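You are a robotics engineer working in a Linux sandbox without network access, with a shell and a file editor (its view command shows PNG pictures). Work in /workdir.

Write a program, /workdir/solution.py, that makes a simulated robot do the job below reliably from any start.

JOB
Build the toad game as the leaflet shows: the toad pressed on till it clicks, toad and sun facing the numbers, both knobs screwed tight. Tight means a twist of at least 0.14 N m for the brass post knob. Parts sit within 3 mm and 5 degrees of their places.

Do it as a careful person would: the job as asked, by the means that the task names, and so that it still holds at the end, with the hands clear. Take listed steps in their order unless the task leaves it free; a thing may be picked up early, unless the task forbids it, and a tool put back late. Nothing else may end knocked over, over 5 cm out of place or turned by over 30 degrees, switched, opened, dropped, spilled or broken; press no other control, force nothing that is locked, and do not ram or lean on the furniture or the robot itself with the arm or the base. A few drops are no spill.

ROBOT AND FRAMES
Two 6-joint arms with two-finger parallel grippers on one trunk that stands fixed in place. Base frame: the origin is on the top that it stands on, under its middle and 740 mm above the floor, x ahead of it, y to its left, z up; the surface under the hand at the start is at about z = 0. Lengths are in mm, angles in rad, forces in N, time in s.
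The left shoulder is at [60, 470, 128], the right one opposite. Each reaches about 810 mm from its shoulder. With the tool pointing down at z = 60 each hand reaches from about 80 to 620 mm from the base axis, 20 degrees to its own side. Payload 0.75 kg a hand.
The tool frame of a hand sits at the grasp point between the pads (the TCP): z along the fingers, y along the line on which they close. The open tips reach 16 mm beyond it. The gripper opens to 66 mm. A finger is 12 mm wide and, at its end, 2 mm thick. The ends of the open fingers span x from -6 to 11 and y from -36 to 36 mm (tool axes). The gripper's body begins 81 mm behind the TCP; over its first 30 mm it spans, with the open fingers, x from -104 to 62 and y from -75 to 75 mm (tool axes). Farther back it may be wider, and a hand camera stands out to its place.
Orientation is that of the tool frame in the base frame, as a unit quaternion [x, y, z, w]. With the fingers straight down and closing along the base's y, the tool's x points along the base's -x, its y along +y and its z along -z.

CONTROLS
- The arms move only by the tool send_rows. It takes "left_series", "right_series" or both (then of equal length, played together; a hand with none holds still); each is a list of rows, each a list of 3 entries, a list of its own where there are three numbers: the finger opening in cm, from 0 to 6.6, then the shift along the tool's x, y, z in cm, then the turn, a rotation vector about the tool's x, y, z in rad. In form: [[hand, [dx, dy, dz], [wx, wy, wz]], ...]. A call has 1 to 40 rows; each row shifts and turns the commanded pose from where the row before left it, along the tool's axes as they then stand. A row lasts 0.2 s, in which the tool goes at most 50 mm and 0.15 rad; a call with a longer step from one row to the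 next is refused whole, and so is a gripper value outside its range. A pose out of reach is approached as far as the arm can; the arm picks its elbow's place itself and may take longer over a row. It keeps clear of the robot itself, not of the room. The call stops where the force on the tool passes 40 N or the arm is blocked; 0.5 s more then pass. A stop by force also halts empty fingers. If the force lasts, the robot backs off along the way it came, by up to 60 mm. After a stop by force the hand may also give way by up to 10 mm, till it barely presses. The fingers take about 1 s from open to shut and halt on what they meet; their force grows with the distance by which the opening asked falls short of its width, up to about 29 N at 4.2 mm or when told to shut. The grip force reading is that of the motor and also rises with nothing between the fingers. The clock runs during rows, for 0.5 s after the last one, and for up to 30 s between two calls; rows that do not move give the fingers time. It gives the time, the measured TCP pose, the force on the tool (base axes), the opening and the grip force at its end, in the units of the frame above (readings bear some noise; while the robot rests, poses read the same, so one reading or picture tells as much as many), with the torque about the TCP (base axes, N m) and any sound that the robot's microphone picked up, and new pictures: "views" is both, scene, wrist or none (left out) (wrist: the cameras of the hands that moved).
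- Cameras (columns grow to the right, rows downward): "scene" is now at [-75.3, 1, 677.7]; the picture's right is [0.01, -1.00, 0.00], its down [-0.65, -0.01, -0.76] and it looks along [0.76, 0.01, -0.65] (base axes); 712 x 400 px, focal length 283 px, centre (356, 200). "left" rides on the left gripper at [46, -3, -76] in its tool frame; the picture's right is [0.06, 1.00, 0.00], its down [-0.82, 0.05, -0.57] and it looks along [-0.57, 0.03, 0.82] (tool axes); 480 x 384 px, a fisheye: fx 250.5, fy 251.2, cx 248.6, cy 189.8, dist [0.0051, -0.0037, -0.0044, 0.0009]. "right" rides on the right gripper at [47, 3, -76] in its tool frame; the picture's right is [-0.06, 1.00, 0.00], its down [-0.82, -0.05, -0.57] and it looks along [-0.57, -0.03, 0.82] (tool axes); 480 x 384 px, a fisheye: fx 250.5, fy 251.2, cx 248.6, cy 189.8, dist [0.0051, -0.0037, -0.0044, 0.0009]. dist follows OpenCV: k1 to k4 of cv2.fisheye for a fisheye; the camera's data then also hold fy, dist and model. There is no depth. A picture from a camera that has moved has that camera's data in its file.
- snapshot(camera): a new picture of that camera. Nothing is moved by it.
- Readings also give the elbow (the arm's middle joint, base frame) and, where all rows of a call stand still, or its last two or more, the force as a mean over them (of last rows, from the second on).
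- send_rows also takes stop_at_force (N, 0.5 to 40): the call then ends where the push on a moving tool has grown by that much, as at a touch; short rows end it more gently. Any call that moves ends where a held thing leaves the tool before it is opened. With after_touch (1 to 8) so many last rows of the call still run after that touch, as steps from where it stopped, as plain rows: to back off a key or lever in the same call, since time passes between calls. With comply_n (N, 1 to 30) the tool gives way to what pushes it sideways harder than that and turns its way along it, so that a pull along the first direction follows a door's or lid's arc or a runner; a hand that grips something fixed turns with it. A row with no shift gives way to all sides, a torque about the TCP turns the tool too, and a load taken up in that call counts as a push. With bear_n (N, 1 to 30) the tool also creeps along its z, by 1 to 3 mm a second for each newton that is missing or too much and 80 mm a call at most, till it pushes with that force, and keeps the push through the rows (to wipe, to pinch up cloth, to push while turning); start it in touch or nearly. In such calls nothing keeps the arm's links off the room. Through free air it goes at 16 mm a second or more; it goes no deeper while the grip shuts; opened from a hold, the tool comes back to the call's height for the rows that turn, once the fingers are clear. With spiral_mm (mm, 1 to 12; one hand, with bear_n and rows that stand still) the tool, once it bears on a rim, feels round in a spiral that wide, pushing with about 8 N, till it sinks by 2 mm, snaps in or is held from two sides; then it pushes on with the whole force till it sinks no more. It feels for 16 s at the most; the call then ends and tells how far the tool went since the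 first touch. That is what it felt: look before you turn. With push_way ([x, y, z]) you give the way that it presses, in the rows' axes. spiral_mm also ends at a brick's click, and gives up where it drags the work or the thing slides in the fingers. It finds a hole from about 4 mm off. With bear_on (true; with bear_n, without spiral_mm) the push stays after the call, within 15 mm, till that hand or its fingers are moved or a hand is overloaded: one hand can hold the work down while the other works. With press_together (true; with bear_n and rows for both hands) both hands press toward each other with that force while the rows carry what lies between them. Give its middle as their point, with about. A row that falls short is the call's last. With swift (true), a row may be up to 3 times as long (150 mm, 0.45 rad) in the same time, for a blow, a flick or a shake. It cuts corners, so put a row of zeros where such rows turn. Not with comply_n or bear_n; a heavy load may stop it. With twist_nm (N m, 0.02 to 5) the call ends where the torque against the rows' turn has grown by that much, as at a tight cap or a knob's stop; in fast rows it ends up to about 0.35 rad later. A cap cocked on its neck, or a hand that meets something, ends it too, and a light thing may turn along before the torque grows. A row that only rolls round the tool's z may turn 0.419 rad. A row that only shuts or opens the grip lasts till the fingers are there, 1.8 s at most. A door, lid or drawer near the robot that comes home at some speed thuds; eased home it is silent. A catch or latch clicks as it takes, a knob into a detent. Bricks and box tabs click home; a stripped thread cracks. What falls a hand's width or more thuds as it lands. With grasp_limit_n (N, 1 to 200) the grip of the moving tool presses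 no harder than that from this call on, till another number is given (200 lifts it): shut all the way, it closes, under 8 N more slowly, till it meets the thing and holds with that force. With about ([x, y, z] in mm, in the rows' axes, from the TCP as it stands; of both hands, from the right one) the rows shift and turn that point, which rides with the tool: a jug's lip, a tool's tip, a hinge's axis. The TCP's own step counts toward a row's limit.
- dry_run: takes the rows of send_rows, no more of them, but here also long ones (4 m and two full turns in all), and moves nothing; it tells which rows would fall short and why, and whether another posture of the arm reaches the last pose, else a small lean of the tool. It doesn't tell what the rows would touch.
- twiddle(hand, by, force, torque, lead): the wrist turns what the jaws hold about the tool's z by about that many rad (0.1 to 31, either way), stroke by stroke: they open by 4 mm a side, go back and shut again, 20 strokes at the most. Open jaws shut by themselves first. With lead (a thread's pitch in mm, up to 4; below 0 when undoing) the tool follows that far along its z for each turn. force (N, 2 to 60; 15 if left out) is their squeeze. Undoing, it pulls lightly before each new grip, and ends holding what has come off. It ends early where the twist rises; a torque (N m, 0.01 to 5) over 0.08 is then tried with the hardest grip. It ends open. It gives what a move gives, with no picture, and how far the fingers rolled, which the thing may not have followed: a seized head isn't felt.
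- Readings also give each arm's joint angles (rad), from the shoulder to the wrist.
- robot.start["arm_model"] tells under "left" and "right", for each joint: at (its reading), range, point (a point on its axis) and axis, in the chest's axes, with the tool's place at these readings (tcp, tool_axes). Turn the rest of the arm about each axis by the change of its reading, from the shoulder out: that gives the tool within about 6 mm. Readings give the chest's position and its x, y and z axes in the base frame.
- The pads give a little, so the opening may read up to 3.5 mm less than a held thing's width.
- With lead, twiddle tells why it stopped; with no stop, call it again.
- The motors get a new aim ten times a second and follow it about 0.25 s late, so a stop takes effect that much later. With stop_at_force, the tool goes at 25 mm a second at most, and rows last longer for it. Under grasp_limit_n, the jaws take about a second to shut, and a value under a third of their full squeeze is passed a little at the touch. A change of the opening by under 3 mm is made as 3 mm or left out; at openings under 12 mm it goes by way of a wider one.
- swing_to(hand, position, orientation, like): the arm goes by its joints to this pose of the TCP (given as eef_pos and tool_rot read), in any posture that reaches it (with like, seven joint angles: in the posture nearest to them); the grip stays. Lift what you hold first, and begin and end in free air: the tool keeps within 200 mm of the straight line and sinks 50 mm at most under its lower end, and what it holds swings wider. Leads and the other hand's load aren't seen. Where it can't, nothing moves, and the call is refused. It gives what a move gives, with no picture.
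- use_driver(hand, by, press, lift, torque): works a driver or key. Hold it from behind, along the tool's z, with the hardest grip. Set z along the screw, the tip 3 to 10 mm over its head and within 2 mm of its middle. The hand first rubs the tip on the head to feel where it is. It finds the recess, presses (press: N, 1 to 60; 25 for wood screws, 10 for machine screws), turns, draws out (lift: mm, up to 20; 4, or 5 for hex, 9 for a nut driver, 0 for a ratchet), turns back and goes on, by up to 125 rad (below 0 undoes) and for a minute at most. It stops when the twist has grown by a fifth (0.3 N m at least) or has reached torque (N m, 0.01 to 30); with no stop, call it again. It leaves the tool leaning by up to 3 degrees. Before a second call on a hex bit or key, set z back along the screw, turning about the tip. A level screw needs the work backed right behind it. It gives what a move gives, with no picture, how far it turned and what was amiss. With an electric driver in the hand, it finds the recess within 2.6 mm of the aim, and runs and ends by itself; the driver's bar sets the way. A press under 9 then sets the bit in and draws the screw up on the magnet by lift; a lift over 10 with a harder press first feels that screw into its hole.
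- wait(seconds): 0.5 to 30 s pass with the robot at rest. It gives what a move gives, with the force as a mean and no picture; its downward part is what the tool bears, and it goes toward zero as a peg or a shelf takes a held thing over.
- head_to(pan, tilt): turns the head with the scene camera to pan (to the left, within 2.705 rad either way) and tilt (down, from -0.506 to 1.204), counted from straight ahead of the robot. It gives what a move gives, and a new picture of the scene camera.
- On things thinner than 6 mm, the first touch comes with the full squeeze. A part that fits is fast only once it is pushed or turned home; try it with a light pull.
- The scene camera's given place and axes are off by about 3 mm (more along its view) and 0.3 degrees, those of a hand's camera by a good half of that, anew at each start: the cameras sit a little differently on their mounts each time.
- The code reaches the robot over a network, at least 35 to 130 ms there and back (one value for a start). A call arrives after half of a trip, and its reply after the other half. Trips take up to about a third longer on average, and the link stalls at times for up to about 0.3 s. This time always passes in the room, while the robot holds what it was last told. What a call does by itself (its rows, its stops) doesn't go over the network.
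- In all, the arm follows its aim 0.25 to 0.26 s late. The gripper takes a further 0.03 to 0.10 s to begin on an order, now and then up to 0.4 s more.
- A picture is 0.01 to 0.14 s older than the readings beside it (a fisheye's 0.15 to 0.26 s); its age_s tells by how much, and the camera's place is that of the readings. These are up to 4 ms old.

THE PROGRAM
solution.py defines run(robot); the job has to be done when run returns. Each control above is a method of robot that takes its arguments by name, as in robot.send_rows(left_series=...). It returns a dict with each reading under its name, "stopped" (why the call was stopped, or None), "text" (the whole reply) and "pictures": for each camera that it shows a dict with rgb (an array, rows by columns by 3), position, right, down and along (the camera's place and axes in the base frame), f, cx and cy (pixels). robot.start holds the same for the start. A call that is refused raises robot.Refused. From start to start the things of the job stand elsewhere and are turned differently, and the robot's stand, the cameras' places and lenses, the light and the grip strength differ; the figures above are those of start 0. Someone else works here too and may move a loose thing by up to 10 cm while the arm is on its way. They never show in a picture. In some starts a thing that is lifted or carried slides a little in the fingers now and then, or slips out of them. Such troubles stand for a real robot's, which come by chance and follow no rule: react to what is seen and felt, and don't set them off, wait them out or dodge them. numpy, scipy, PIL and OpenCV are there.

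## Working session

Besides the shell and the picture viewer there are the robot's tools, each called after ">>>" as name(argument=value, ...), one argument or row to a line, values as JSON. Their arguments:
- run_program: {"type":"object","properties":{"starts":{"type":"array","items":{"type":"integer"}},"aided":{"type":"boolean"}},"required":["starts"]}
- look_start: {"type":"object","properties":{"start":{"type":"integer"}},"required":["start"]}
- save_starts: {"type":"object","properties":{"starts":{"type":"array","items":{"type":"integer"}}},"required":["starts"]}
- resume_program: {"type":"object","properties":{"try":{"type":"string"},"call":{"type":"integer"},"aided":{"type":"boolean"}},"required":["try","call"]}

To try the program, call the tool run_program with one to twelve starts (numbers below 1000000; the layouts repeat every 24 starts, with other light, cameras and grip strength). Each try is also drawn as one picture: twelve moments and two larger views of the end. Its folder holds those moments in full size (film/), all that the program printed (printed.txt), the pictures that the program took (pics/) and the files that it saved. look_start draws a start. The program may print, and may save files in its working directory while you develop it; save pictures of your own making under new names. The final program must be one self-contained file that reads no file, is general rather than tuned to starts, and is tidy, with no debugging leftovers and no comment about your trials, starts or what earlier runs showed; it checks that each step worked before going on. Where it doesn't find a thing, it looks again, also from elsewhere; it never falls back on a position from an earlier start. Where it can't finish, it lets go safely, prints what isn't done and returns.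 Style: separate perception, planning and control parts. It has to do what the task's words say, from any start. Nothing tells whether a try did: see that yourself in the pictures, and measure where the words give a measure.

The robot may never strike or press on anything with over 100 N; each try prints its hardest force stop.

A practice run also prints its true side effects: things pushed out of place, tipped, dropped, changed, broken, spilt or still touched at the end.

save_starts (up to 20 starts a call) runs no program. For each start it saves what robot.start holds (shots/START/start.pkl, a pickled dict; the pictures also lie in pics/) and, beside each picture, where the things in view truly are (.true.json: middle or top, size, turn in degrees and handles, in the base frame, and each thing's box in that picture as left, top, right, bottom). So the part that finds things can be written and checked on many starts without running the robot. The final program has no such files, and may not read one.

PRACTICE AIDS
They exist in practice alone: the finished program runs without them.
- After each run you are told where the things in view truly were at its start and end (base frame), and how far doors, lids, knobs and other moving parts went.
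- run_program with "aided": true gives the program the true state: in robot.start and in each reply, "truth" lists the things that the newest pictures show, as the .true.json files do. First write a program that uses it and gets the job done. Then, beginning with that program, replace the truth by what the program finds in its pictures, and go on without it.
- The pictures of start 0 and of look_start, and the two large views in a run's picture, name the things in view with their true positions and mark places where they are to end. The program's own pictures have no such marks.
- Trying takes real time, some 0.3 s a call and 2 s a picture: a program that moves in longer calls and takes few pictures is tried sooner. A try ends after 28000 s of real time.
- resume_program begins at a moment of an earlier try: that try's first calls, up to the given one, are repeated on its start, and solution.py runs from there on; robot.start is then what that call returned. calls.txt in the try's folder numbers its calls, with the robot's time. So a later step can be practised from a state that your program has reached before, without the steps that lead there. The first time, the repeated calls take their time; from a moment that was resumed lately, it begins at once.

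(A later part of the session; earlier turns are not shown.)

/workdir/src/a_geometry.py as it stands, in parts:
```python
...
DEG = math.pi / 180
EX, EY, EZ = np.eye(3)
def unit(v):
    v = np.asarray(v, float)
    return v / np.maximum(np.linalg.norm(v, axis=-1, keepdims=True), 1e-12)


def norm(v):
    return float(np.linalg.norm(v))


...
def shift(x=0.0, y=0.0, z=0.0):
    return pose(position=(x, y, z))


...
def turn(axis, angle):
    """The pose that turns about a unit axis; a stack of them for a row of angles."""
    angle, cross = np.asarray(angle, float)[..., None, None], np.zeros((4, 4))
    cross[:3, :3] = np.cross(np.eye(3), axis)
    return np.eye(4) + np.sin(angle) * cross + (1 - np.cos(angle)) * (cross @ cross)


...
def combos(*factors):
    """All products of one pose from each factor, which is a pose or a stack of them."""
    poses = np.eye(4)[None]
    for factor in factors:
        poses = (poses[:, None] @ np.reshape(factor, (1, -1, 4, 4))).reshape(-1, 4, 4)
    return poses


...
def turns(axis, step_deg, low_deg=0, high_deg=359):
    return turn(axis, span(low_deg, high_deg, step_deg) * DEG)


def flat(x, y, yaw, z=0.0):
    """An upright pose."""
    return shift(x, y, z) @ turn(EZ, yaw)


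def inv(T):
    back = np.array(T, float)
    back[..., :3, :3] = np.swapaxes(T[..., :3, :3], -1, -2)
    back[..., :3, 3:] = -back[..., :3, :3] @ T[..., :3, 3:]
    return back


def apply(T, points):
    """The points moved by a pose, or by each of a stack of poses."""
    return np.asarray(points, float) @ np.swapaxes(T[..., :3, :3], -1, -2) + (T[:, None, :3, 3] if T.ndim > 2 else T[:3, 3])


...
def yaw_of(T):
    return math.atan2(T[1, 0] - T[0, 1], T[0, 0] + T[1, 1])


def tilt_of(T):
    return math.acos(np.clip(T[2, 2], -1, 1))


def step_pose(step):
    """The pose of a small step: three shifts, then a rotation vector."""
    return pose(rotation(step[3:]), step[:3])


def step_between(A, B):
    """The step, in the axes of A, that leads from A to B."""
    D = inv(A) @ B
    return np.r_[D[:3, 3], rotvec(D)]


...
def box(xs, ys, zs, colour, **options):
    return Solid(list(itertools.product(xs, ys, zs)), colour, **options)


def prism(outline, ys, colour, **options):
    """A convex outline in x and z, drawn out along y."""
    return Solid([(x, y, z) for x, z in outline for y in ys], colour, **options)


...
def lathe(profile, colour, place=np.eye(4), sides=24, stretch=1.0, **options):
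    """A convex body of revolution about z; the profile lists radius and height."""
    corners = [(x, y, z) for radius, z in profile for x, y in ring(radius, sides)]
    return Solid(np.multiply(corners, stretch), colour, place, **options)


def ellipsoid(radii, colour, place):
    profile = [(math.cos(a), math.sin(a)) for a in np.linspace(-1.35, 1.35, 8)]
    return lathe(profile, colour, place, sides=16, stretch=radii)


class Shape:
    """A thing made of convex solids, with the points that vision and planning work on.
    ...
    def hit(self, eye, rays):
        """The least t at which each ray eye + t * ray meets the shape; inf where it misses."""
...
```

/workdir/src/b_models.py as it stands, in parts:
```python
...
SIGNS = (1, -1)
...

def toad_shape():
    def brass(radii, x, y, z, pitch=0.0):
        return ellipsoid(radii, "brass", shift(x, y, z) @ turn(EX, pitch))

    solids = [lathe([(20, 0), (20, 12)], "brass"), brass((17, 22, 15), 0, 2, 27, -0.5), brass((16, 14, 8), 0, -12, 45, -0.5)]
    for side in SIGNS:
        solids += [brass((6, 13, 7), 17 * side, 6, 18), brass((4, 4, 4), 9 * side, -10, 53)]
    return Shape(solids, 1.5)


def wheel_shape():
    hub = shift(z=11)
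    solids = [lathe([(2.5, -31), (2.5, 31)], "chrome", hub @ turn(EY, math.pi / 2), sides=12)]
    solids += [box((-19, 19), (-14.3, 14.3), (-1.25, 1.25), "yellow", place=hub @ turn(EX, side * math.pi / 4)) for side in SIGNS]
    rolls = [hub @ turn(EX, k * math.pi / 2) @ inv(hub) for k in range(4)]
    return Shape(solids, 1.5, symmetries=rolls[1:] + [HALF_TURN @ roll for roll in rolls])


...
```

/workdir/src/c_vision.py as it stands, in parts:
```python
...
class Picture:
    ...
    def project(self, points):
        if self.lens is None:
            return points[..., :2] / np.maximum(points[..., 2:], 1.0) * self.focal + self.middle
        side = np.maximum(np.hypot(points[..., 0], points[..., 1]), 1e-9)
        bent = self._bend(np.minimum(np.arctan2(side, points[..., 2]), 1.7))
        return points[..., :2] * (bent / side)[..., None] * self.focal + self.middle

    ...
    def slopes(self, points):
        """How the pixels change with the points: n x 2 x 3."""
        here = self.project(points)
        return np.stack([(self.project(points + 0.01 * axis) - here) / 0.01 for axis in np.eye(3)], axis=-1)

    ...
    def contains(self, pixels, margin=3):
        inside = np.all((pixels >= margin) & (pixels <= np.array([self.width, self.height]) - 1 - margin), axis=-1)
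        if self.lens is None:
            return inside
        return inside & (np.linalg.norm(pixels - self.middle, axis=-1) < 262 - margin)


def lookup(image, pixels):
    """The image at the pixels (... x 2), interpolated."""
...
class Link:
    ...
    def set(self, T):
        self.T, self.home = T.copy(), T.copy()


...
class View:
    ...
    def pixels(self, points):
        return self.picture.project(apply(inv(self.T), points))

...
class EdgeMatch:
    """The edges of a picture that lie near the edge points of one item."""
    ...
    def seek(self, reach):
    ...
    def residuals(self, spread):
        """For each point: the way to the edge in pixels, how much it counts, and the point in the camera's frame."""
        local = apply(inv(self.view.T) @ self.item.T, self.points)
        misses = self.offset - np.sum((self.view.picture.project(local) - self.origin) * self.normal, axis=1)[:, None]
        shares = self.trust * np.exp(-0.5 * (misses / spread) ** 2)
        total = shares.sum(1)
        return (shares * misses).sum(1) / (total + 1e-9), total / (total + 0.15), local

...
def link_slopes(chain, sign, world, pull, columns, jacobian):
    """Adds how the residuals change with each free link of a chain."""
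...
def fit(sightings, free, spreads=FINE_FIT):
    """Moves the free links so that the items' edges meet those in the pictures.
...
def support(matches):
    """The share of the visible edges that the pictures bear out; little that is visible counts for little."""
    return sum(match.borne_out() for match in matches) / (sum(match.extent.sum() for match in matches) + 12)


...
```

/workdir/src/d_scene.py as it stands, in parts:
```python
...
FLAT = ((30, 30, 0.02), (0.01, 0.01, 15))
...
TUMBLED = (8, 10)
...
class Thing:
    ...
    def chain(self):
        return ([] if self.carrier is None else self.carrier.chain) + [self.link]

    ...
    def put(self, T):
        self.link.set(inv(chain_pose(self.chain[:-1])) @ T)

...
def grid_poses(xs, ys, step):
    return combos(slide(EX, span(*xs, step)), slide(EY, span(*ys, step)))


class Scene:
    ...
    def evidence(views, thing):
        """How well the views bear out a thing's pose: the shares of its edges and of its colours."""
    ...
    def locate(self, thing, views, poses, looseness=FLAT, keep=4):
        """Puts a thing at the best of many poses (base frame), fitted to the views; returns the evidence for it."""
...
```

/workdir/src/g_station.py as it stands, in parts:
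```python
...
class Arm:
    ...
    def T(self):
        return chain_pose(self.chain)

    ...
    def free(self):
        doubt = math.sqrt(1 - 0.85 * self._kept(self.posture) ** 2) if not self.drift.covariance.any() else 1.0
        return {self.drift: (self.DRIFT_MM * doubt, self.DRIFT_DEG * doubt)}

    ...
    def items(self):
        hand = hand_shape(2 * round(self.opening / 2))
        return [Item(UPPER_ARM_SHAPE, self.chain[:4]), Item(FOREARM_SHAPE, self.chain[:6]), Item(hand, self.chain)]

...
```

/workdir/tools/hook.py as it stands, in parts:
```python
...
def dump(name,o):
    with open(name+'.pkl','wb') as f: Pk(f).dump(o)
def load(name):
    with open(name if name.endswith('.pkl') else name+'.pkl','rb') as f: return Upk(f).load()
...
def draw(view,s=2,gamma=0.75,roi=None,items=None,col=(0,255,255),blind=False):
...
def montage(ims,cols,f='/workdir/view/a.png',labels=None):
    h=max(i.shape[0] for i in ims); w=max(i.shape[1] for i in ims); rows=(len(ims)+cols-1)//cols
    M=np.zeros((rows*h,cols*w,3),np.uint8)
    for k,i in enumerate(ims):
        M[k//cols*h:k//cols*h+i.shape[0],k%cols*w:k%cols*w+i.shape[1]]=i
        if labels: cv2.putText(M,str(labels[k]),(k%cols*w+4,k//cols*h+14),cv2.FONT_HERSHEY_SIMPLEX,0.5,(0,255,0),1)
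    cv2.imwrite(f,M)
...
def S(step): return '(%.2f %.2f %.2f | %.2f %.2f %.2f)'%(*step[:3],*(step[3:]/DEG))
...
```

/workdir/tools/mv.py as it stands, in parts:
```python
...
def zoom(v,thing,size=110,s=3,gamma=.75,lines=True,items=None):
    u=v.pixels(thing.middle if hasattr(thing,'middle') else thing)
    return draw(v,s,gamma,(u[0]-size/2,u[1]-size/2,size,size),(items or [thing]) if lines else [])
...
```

View /workdir/view/a.png

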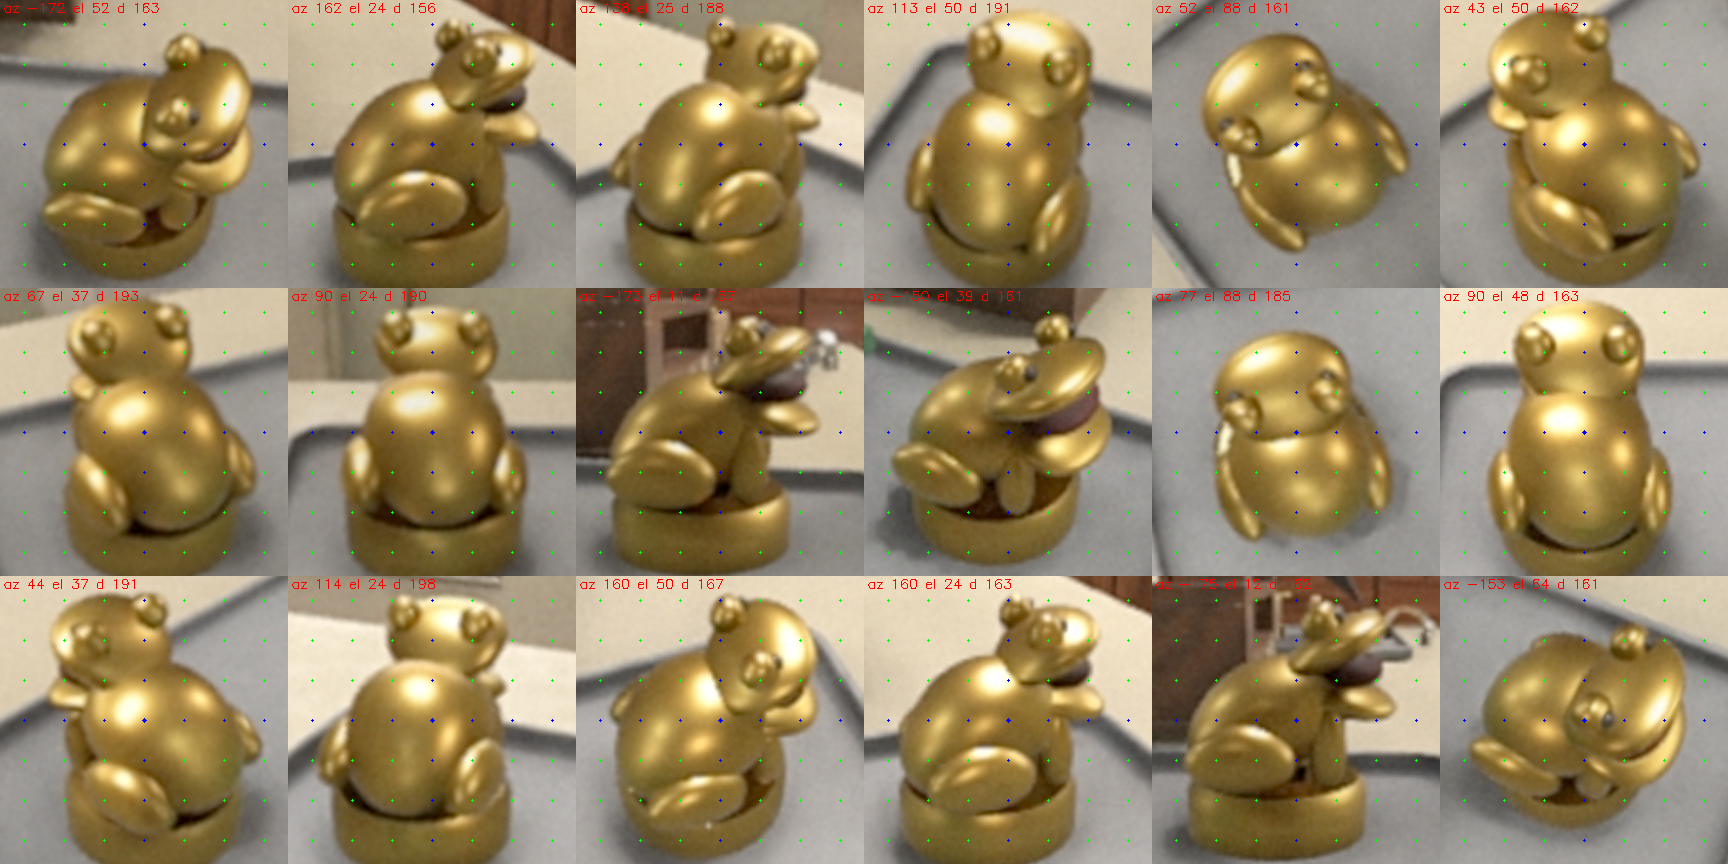

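```bash
cd /workdir; cat > tools/t13.py <<'E'
exec(open('/workdir/tools/mv.py').read())
from scipy.optimize import least_squares
out=load('view/close'); V=[(k,th,v) for k,(J,close) in enumerate(out) for th,v in close if th.kind=='toad']
# rx ry rz x y z pitch yaw
E0={'body':[17,21,14,0,5,29,-35,0],'head':[14.5,14,5,0,-15,46.5,-30,0],'jaw':[13,11,4,0,-18,33,20,0],'mouth':[11,8,5,0,-17,40,0,0],'haunch':[5,13,8,17,9,18,0,20],'leg':[4.5,4.5,11,10,-11,20,0,0],'eye':[4.5,4.5,4.5,10,-10,52,0,0]}
names=list(E0); x0=np.r_[np.concatenate([E0[n] for n in names]),20.5,12, 0,3,0, 0,3,0, np.zeros(3*len(V))].astype(float); nE=8*len(names)
sd=np.r_[np.concatenate([[3,3,3,3 if E0[n][3] else .001,3,3,20 if n!='eye' else .01,20 if n=='haunch' else .01] for n in names]),2,2,3,3,2,3,3,2,np.full(3*len(V),.6)]
def ells(x):
    o=[]
    for i,n in enumerate(names):
        p=x[8*i:8*i+8]
        for s in (1,-1) if E0[n][3] else (1,): o.append((p[:3],shift(s*p[3],p[4],p[5])@turn(EZ,s*p[7]*DEG)@turn(EX,p[6]*DEG),n))
    return o
def Tof(x,i):
    k,th,v=V[i]; p=x[nE+2+3*k:nE+5+3*k]; return th.T@flat(p[0],p[1],p[2]*DEG)@shift(*x[nE+8+3*i:nE+11+3*i])
A=np.arange(48)*2*np.pi/48
def contour(x,i,eps=0):
    k,th,v=V[i]; T=Tof(x,i); eye=apply(inv(T),CAM[i][:3,3]); pts=[]; a=A+eps
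    for r,M,n in ells(x):
        e=apply(inv(M),eye)/r; d=e@e; u=unit(np.cross(e,[.3,.5,.1])); w=unit(np.cross(e,u))
        pts.append(apply(M,(e/d+math.sqrt(1-1/d)*(np.outer(np.cos(a),u)+np.outer(np.sin(a),w)))*r))
    R,H=x[nE:nE+2]
    for z in (0,H): pts.append(np.c_[R*np.cos(a),R*np.sin(a),np.full(48,z)])
    az=math.atan2(eye[1],eye[0]); b=math.acos(min(1,R/np.hypot(*eye[:2])))
    for s in(1,-1): pts.append(np.c_[np.full(8,R*np.cos(az+s*b)),np.full(8,R*np.sin(az+s*b)),(np.arange(8)+.5)/8*H+eps])
    L=np.vstack(pts); return L,v.picture.project(apply(inv(CAM[i])@T,L)),eye
CAM=[v.T for _,_,v in V]
def visible(x,i,L,eye):
    ok=np.ones(len(L),bool); D=L-eye
    for r,M,n in ells(x):
        e=apply(inv(M),eye)/r; d=D@M[:3,:3]/r; t=np.clip(-(d@e)/(d*d).sum(1),0,1); ok&=np.linalg.norm(e+t[:,None]*d,axis=1)>0.985
    R,H=x[nE:nE+2]; cyl=Shape.hit(Shape([lathe([(R-.3,.2),(R-.3,H-.2)],'brass')],8),eye,D); return ok&(cyl>1)
x=x0.copy()
for sp in (3,2.2,1.6,1.2,1,.8,.7):
    C=[]
    for i,(k,th,v) in enumerate(V):
        L,u,eye=contour(x,i); t=unit(contour(x,i,.01)[1]-u); n=np.c_[-t[:,1],t[:,0]]; ok=visible(x,i,L,eye)&(lookup(v.blind,u)==0)&v.picture.contains(u)
        offs=np.arange(-2.5*sp-1,2.5*sp+1.1,.25); prof=lookup(v.picture.tone,u[:,None]+offs[:,None]*n[:,None]); sl=np.sqrt(((prof[:,4:]-prof[:,:-4])**2).mean(2)); o=offs[2:-2]
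        pk=np.where((sl>=np.roll(sl,1,1))&(sl>=np.roll(sl,-1,1)),sl,0); pk[:,[0,-1]]=0; sc=pk*np.exp(-.5*(o/sp)**2); b=sc.argmax(1); st=sc.max(1)
        C.append((u+o[b][:,None]*n,n,ok*st/(st+.03)))
    def res(x): return np.r_[np.concatenate([((contour(x,i)[1]-c[0])*c[1]).sum(1)*c[2] for i,c in enumerate(C)])/sp,(x-x0)/sd*2]
    r0=res(x); Jm=np.array([(res(x+1e-3*e)-r0)/1e-3 for e in np.eye(len(x))]).T; w=1/(1+np.minimum(r0**2,9)*(np.arange(len(r0))<len(r0)-len(x)))
    x=x-np.linalg.solve(Jm.T*w@Jm,Jm.T*w@r0); print(sp,np.sqrt((res(x)**2).mean())*sp)
for i,n in enumerate(names): print(n,x[8*i:8*i+8])
print(x[nE:nE+8],x[nE+8:].reshape(-1,3).std(0))
ims=[]
for i,(k,th,v) in enumerate(V):
    L,u,eye=contour(x,i); u=u[visible(x,i,L,eye)]; c=v.pixels(th.middle); im=zoom(v,th,96,3,lines=False)
    for p in (u-np.floor(c-48)+.5)*3: cv2.circle(im,(int(p[0]),int(p[1])),1,(255,0,0),-1)
    ims.append(im)
montage(ims,6)
E
time python3 tools/t13.py
```

```text
3 0.6698273028980296
2.2 0.4945539793287517
1.6 0.38269570196886243
1.2 0.30920900009775165
1 0.26835300838167697
0.8 0.2247455974428418
0.7 0.19979417775139557
body [ 17.39  21.6   13.57  -0.     3.07  28.88 -34.32   0.  ]
head [ 15.57  12.65   5.81  -0.   -14.98  47.18 -28.78   0.  ]
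jaw [ 14.44   9.1    4.78  -0.   -19.82  33.9   19.44  -0.  ]
mouth [ 12.01   8.93   4.89   0.   -17.05  41.43   1.27  -0.  ]
haunch [ 5.87 12.15  6.4  16.9   6.96 19.92 -2.51  4.97]
leg [  4.52   4.5   10.43  11.66 -12.83  21.95   1.56   0.  ]
eye [  4.37   3.65   4.15   9.68 -10.73  52.23   0.    -0.  ]
[22.59 15.78 -0.76  3.33 -0.35  0.73  4.96  0.88] [0.21 0.3  0.23]
real	0m20.937s
user	0m21.982s
sys	0m0.124s
```

View /workdir/view/a.png

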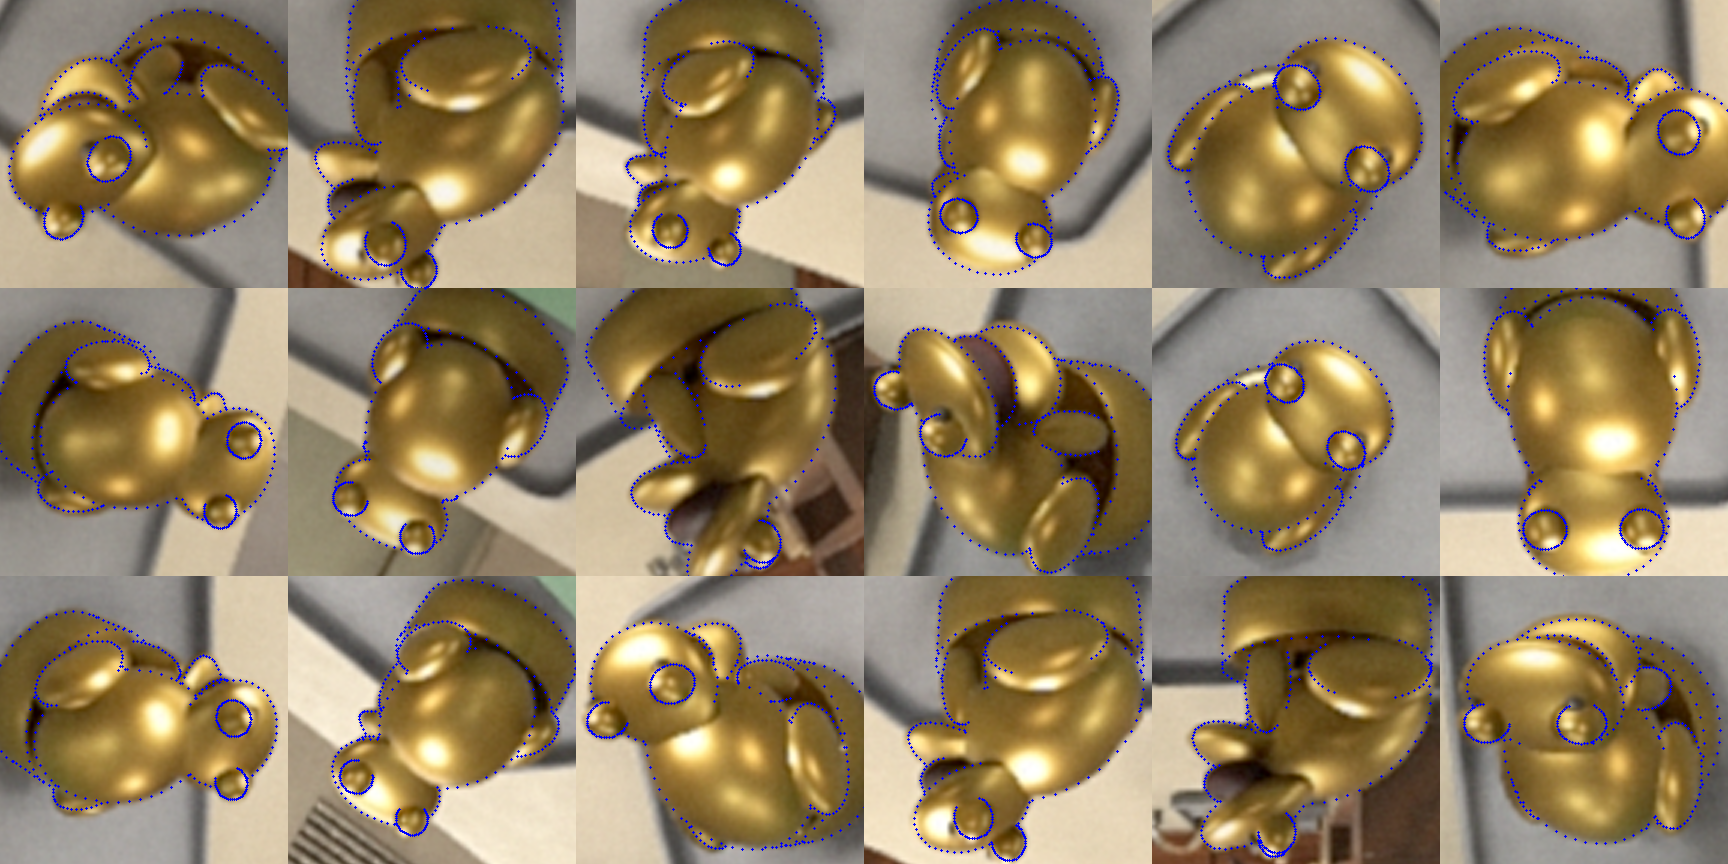

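```bash
cd /workdir; python3 - <<'E'
p='src/b_models.py'; s=open(p).read()
old=s[s.index('def toad_shape'):s.index('def wheel_shape')]
new='''def toad_shape():
    def lump(radii, centre, pitch_deg=0, colour="brass"):
        return ellipsoid(radii, colour, shift(*centre) @ turn(EX, pitch_deg * DEG))

    solids = [lathe([(22.6, 0), (22.6, 15.7)], "brass", sides=32), lump((17.4, 21.6, 13.6), (0, 3.1, 28.9), -34),
              lump((15.6, 12.7, 5.8), (0, -15, 47.2), -29), lump((14.4, 9.1, 4.8), (0, -19.8, 33.9), 19),
              lump((12, 8.9, 4.9), (0, -17, 41.4), colour="dark")]
    for side in SIGNS:
        solids += [lump((5.9, 12.2, 6.4), (16.9 * side, 7, 19.9)), lump((4.5, 4.5, 10.4), (11.7 * side, -12.8, 22)),
                   lump((4.3, 3.9, 4.2), (9.7 * side, -10.7, 52.2))]
    return Shape(solids, 2.0)


'''
s=s.replace(old,new); open(p,'w').write(s)
p='src/a_geometry.py'; s=open(p).read()
s=s.replace("return lathe(profile, colour, place, sides=16, stretch=radii)","return lathe(profile, colour, place, sides=16, stretch=np.multiply(radii, 1.012))")
open(p,'w').write(s)
E
cat > tools/t14.py <<'E'
exec(open('/workdir/tools/mv.py').read())
out=load('view/close'); ims=[]
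for J,close in out:
    for th in dict.fromkeys(t for t,v in close):
        V=[v for t,v in close if t is th]; T0=th.T
        e=J.scene.locate(th,V,combos(th.T,grid_poses((-8,8),(-8,8),1.5),turns(EZ,3,-6,6)),TUMBLED if th.kind=='bridge' else FLAT)
        fr={th.link:TUMBLED if th.kind=='bridge' else FLAT}; fr.update({v.chain[-2]:(.7,.05) for v in V}); [v.chain[-2].set(v.chain[-2].T) for v in V]
        fit([(v,th) for v in V],fr)
        print(th.kind,np.round(e,2),np.round(J.scene.evidence(V,th),2),S(step_between(T0,th.T)))
        if th.kind!='toad' and (J is out[0][0] or th.kind!='bridge'): ims+=[zoom(v,th,{'knob':66}.get(th.kind,110),{'knob':5}.get(th.kind,3)) for v in V][:4 if J is out[0][0] else 2]
dump('view/close2',out)
montage(ims,5)
E
python3 tools/t14.py
```

```text
wheel [0.78 0.69] [0.82 0.7 ] (-0.39 -0.71 -0.02 | -0.00 -0.00 -0.53)
bridge [0.66 1.  ] [0.7 1. ] (-1.02 -3.65 -0.09 | 1.08 -0.11 0.27)
bridge [0.66 1.  ] [0.68 1.  ] (-2.49 -3.66 0.76 | -1.33 -0.33 -0.01)
toad [0.75 0.91] [0.79 0.91] (-0.65 3.32 -0.01 | 0.00 -0.00 0.23)
knob [0.76 0.85] [0.82 0.84] (-0.69 0.32 0.00 | 0.00 0.00 2.74)
wheel [0.84 0.85] [0.85 0.85] (-0.66 -0.57 -0.00 | 0.00 -0.00 0.23)
bridge [0.59 1.  ] [0.61 1.  ] (5.17 -1.54 0.54 | -1.08 -0.42 0.56)
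bridge [0.58 1.  ] [0.64 1.  ] (4.58 -6.03 3.82 | -3.77 -5.65 -0.59)
toad [0.78 0.9 ] [0.79 0.9 ] (0.87 4.89 -0.02 | 0.00 -0.00 1.00)
knob [0.71 0.82] [0.78 0.83] (1.21 -1.02 0.00 | 0.00 0.00 -2.18)
```

View /workdir/view/a.png

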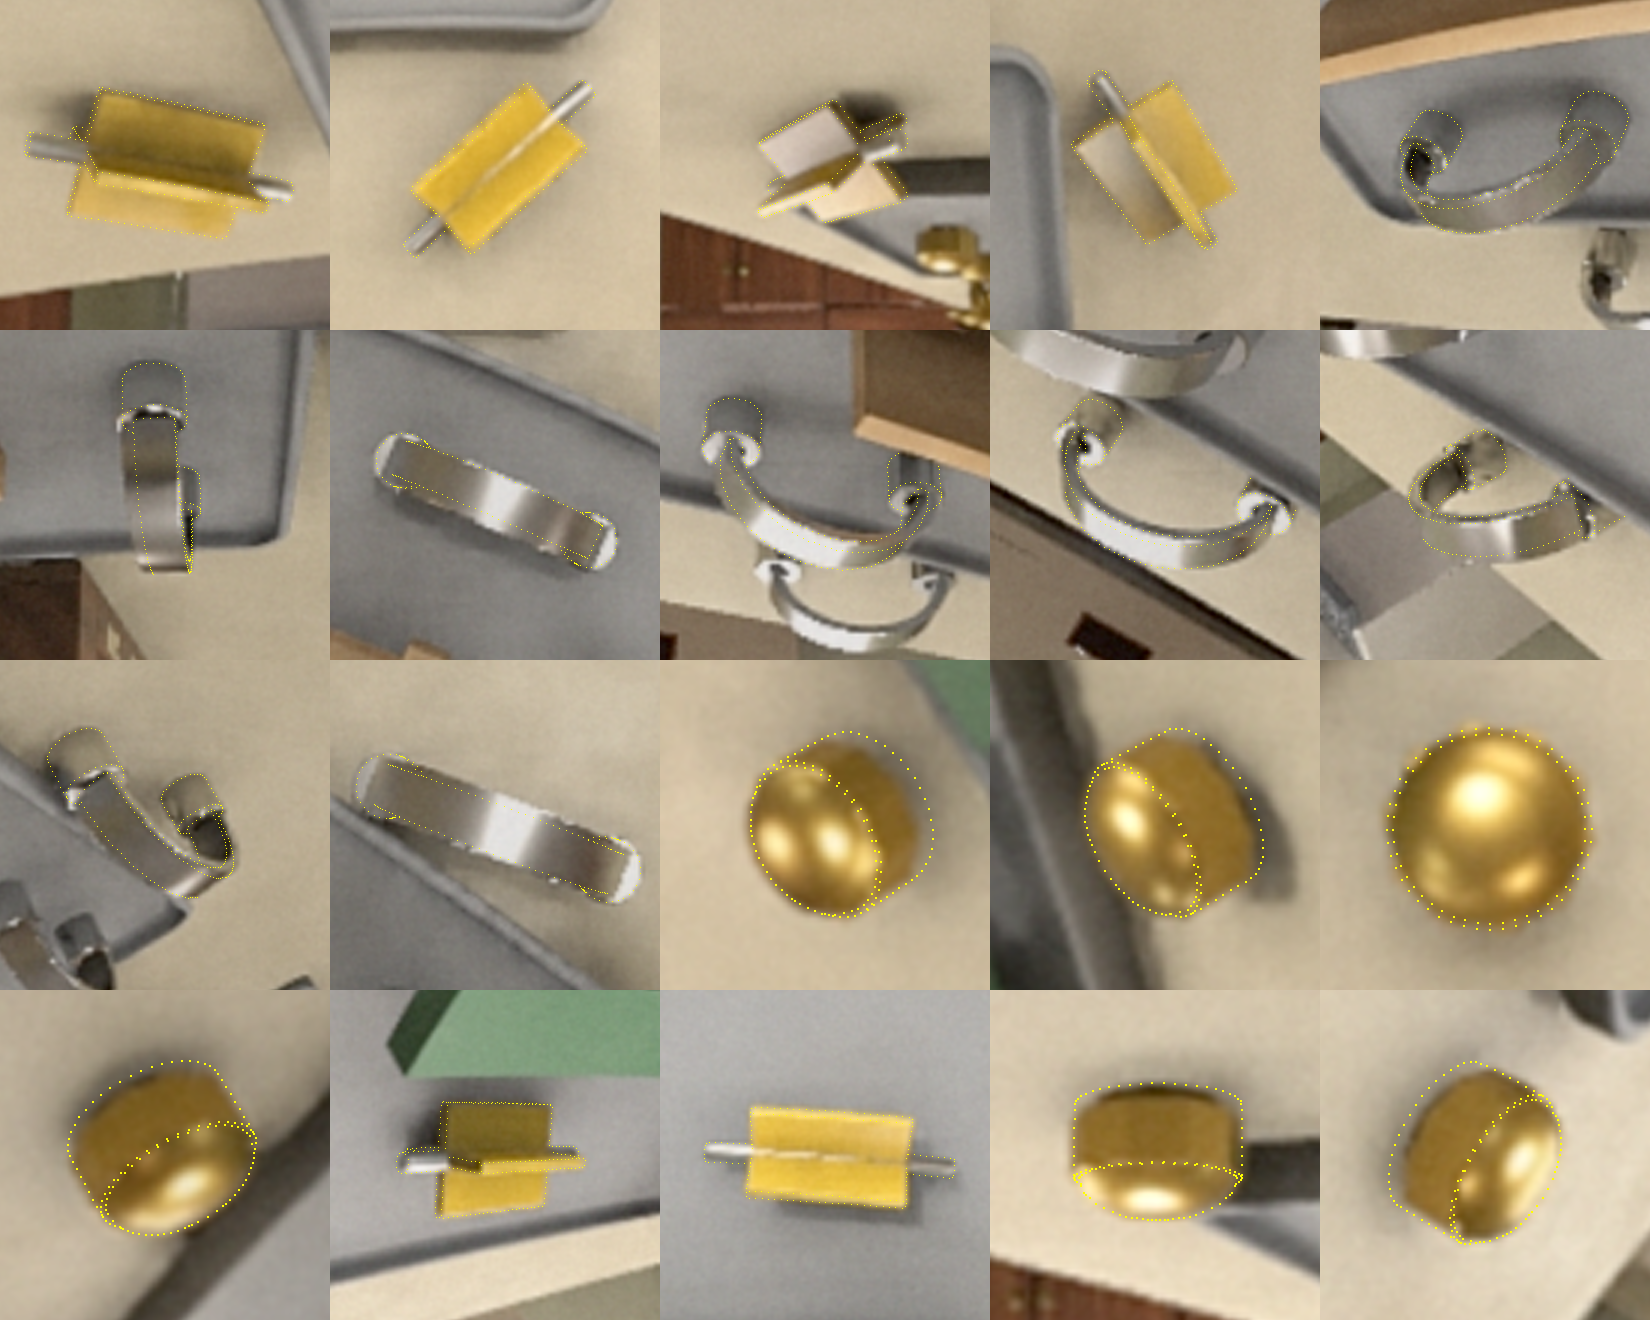

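```bash
cd /workdir; cat >> tools/mv.py <<'E'
def bundle(pairs,free,build,Pm,names,spreads,sd=2.0):
    from scipy.spatial import cKDTree
    col={l:6*k for k,l in enumerate(free)}; n=6*len(free); N=n+len(names); P0=dict(Pm)
    stiff=np.concatenate([np.r_[np.broadcast_to(mm,3),np.broadcast_to(dg,3)*DEG] for mm,dg in free.values()])**-2.0
    for sp in spreads:
        sh=build(Pm); Dp=[]
        for k in names:
            Q=dict(Pm); Q[k]+=0.01; s2=build(Q); d,j=cKDTree(s2.point).query(sh.point); dd=(s2.point[j]-sh.point)/0.01; dd[d>0.05]=0; Dp.append(dd)
        Dp=np.array(Dp); H=np.diag(np.r_[stiff,np.full(len(names),sd**-2)]); g=np.r_[stiff*np.concatenate([step_between(l.T,l.home) for l in free]),[(P0[k]-Pm[k])/sd**2 for k in names]]; ee=[]
        for v,it,tag in pairs:
            if tag: it.shape=sh
        for v,it,tag in pairs:
            m=EdgeMatch(v,it)
            if not len(m.points): continue
            m.seek(math.ceil(2.5*sp)); miss,share,local=m.residuals(sp); cam=v.T
            pull=np.einsum('ni,nij->nj',m.normal,v.picture.slopes(local))@cam[:3,:3].T
            Jm=np.zeros((len(miss),N)); link_slopes(it.chain,1,apply(cam,local),pull,col,Jm); link_slopes(v.chain,-1,apply(cam,local),pull,col,Jm)
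            if tag: Jm[:,n:]=np.einsum('knj,nj->nk',Dp[:,m.index],pull@it.T[:3,:3]); ee.append(support([m]))
            W=Jm.T*(share*m.extent/(10*sp**2)); H+=W@Jm; g+=W@miss
        C=np.linalg.inv(H); st=C@g
        for l,k in col.items(): l.T=l.T@step_pose(st[k:k+6])
        for k,d in zip(names,st[n:]): Pm[k]+=float(d)
    sh=build(Pm)
    for v,it,tag in pairs:
        if tag: it.shape=sh
    print('support %.2f'%np.mean(ee),' '.join('%s=%.2f(%.2f)'%(k,Pm[k],s) for k,s in zip(names,np.sqrt(np.diag(C)[n:]))))
E
cat > tools/t15.py <<'E'
exec(open('/workdir/tools/mv.py').read())
out=load('view/close2'); ims=[]
def br(p):
    solids=[lathe([(p['r'],0),(p['r'],p['h'])],'chrome',shift(p['x']*s),sides=16) for s in SIGNS]; A=np.linspace(0,math.pi,17)
    for a,b in zip(A,A[1:]): solids.append(prism([((p['a']+k)*math.cos(t),p['z']+(p['b']+k)*math.sin(t)) for t in (a,b) for k in (-p['t'],p['t'])],(-p['w'],p['w']),'chrome'))
    return Shape(solids,1.5)
def kn(p):
    dome=[(p['rd']*math.cos(a),p['h']+p['hd']*math.sin(a)) for a in np.linspace(0,1.35,5)]
    return Shape([lathe([(p['r'],p['z']),(p['r'],p['h'])],'brass'),lathe(dome,'brass'),lathe([(p['rf'],0),(p['rf'],p['z'])],'brass')],1.5)
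def wh(p):
    hub=shift(z=p['z']); s=[lathe([(p['r'],-p['L']),(p['r'],p['L'])],'chrome',hub@turn(EY,math.pi/2),sides=12)]
    return Shape(s+[box((-p['l'],p['l']),(-p['R'],p['R']),(-p['t'],p['t']),'yellow',place=hub@turn(EX,k*math.pi/4)) for k in SIGNS],1.5)
for kind,b,Pm in (('bridge',br,dict(r=7.3,h=12,x=26,a=26,b=24.5,z=11,t=1.5,w=6)),('knob',kn,dict(r=13,z=2,h=12.5,rd=12.3,hd=6,rf=10)),('wheel',wh,dict(z=11,r=2.5,L=31,l=19,R=14.3,t=1.25))):
    pairs=[(v,t,1) for J,c in out for t,v in c if t.kind==kind]; free={}
    for v,t,_ in pairs:
        t.link.set(t.link.T); free[t.link]=FLAT if kind!='bridge' else ((3,3,1.5),(3,3,3)); free[v.chain[-2]]=(.5,.05)
        if kind=='bridge' and tilt_of(t.T)<3*DEG: t.put(flat(*t.T[:2,3],yaw_of(t.T),5*(t.T[2,3]>2.5))); free[t.link]=FLAT
    bundle(pairs,free,b,Pm,list(Pm),(2,1.6,1.3,1,1,.8,.7,.7))
    if kind!='wheel': ims+=[draw(v,{'knob':5}.get(kind,3),roi=(*(v.pixels(t.middle)-{'knob':33}.get(kind,55)),)+({'knob':66}.get(kind,110),)*2,items=[t],col=(255,0,0)) for v,t,_ in pairs][::1 if kind=='knob' else 2]
montage(ims[:15],5)
E
python3 tools/t15.py
```

```text
support 0.84 r=7.32(0.05) h=12.82(0.15) x=26.04(0.08) a=27.66(0.18) b=22.85(0.61) z=12.12(0.58) t=1.60(0.05) w=5.86(0.04)
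support 0.85 r=12.73(0.07) z=2.50(0.27) h=12.12(0.24) rd=12.66(0.08) hd=6.60(0.28) rf=9.38(0.49)
support 0.83 z=10.67(0.25) r=2.06(0.09) L=30.83(0.22) l=18.82(0.09) R=13.82(0.06) t=1.41(0.06)
```

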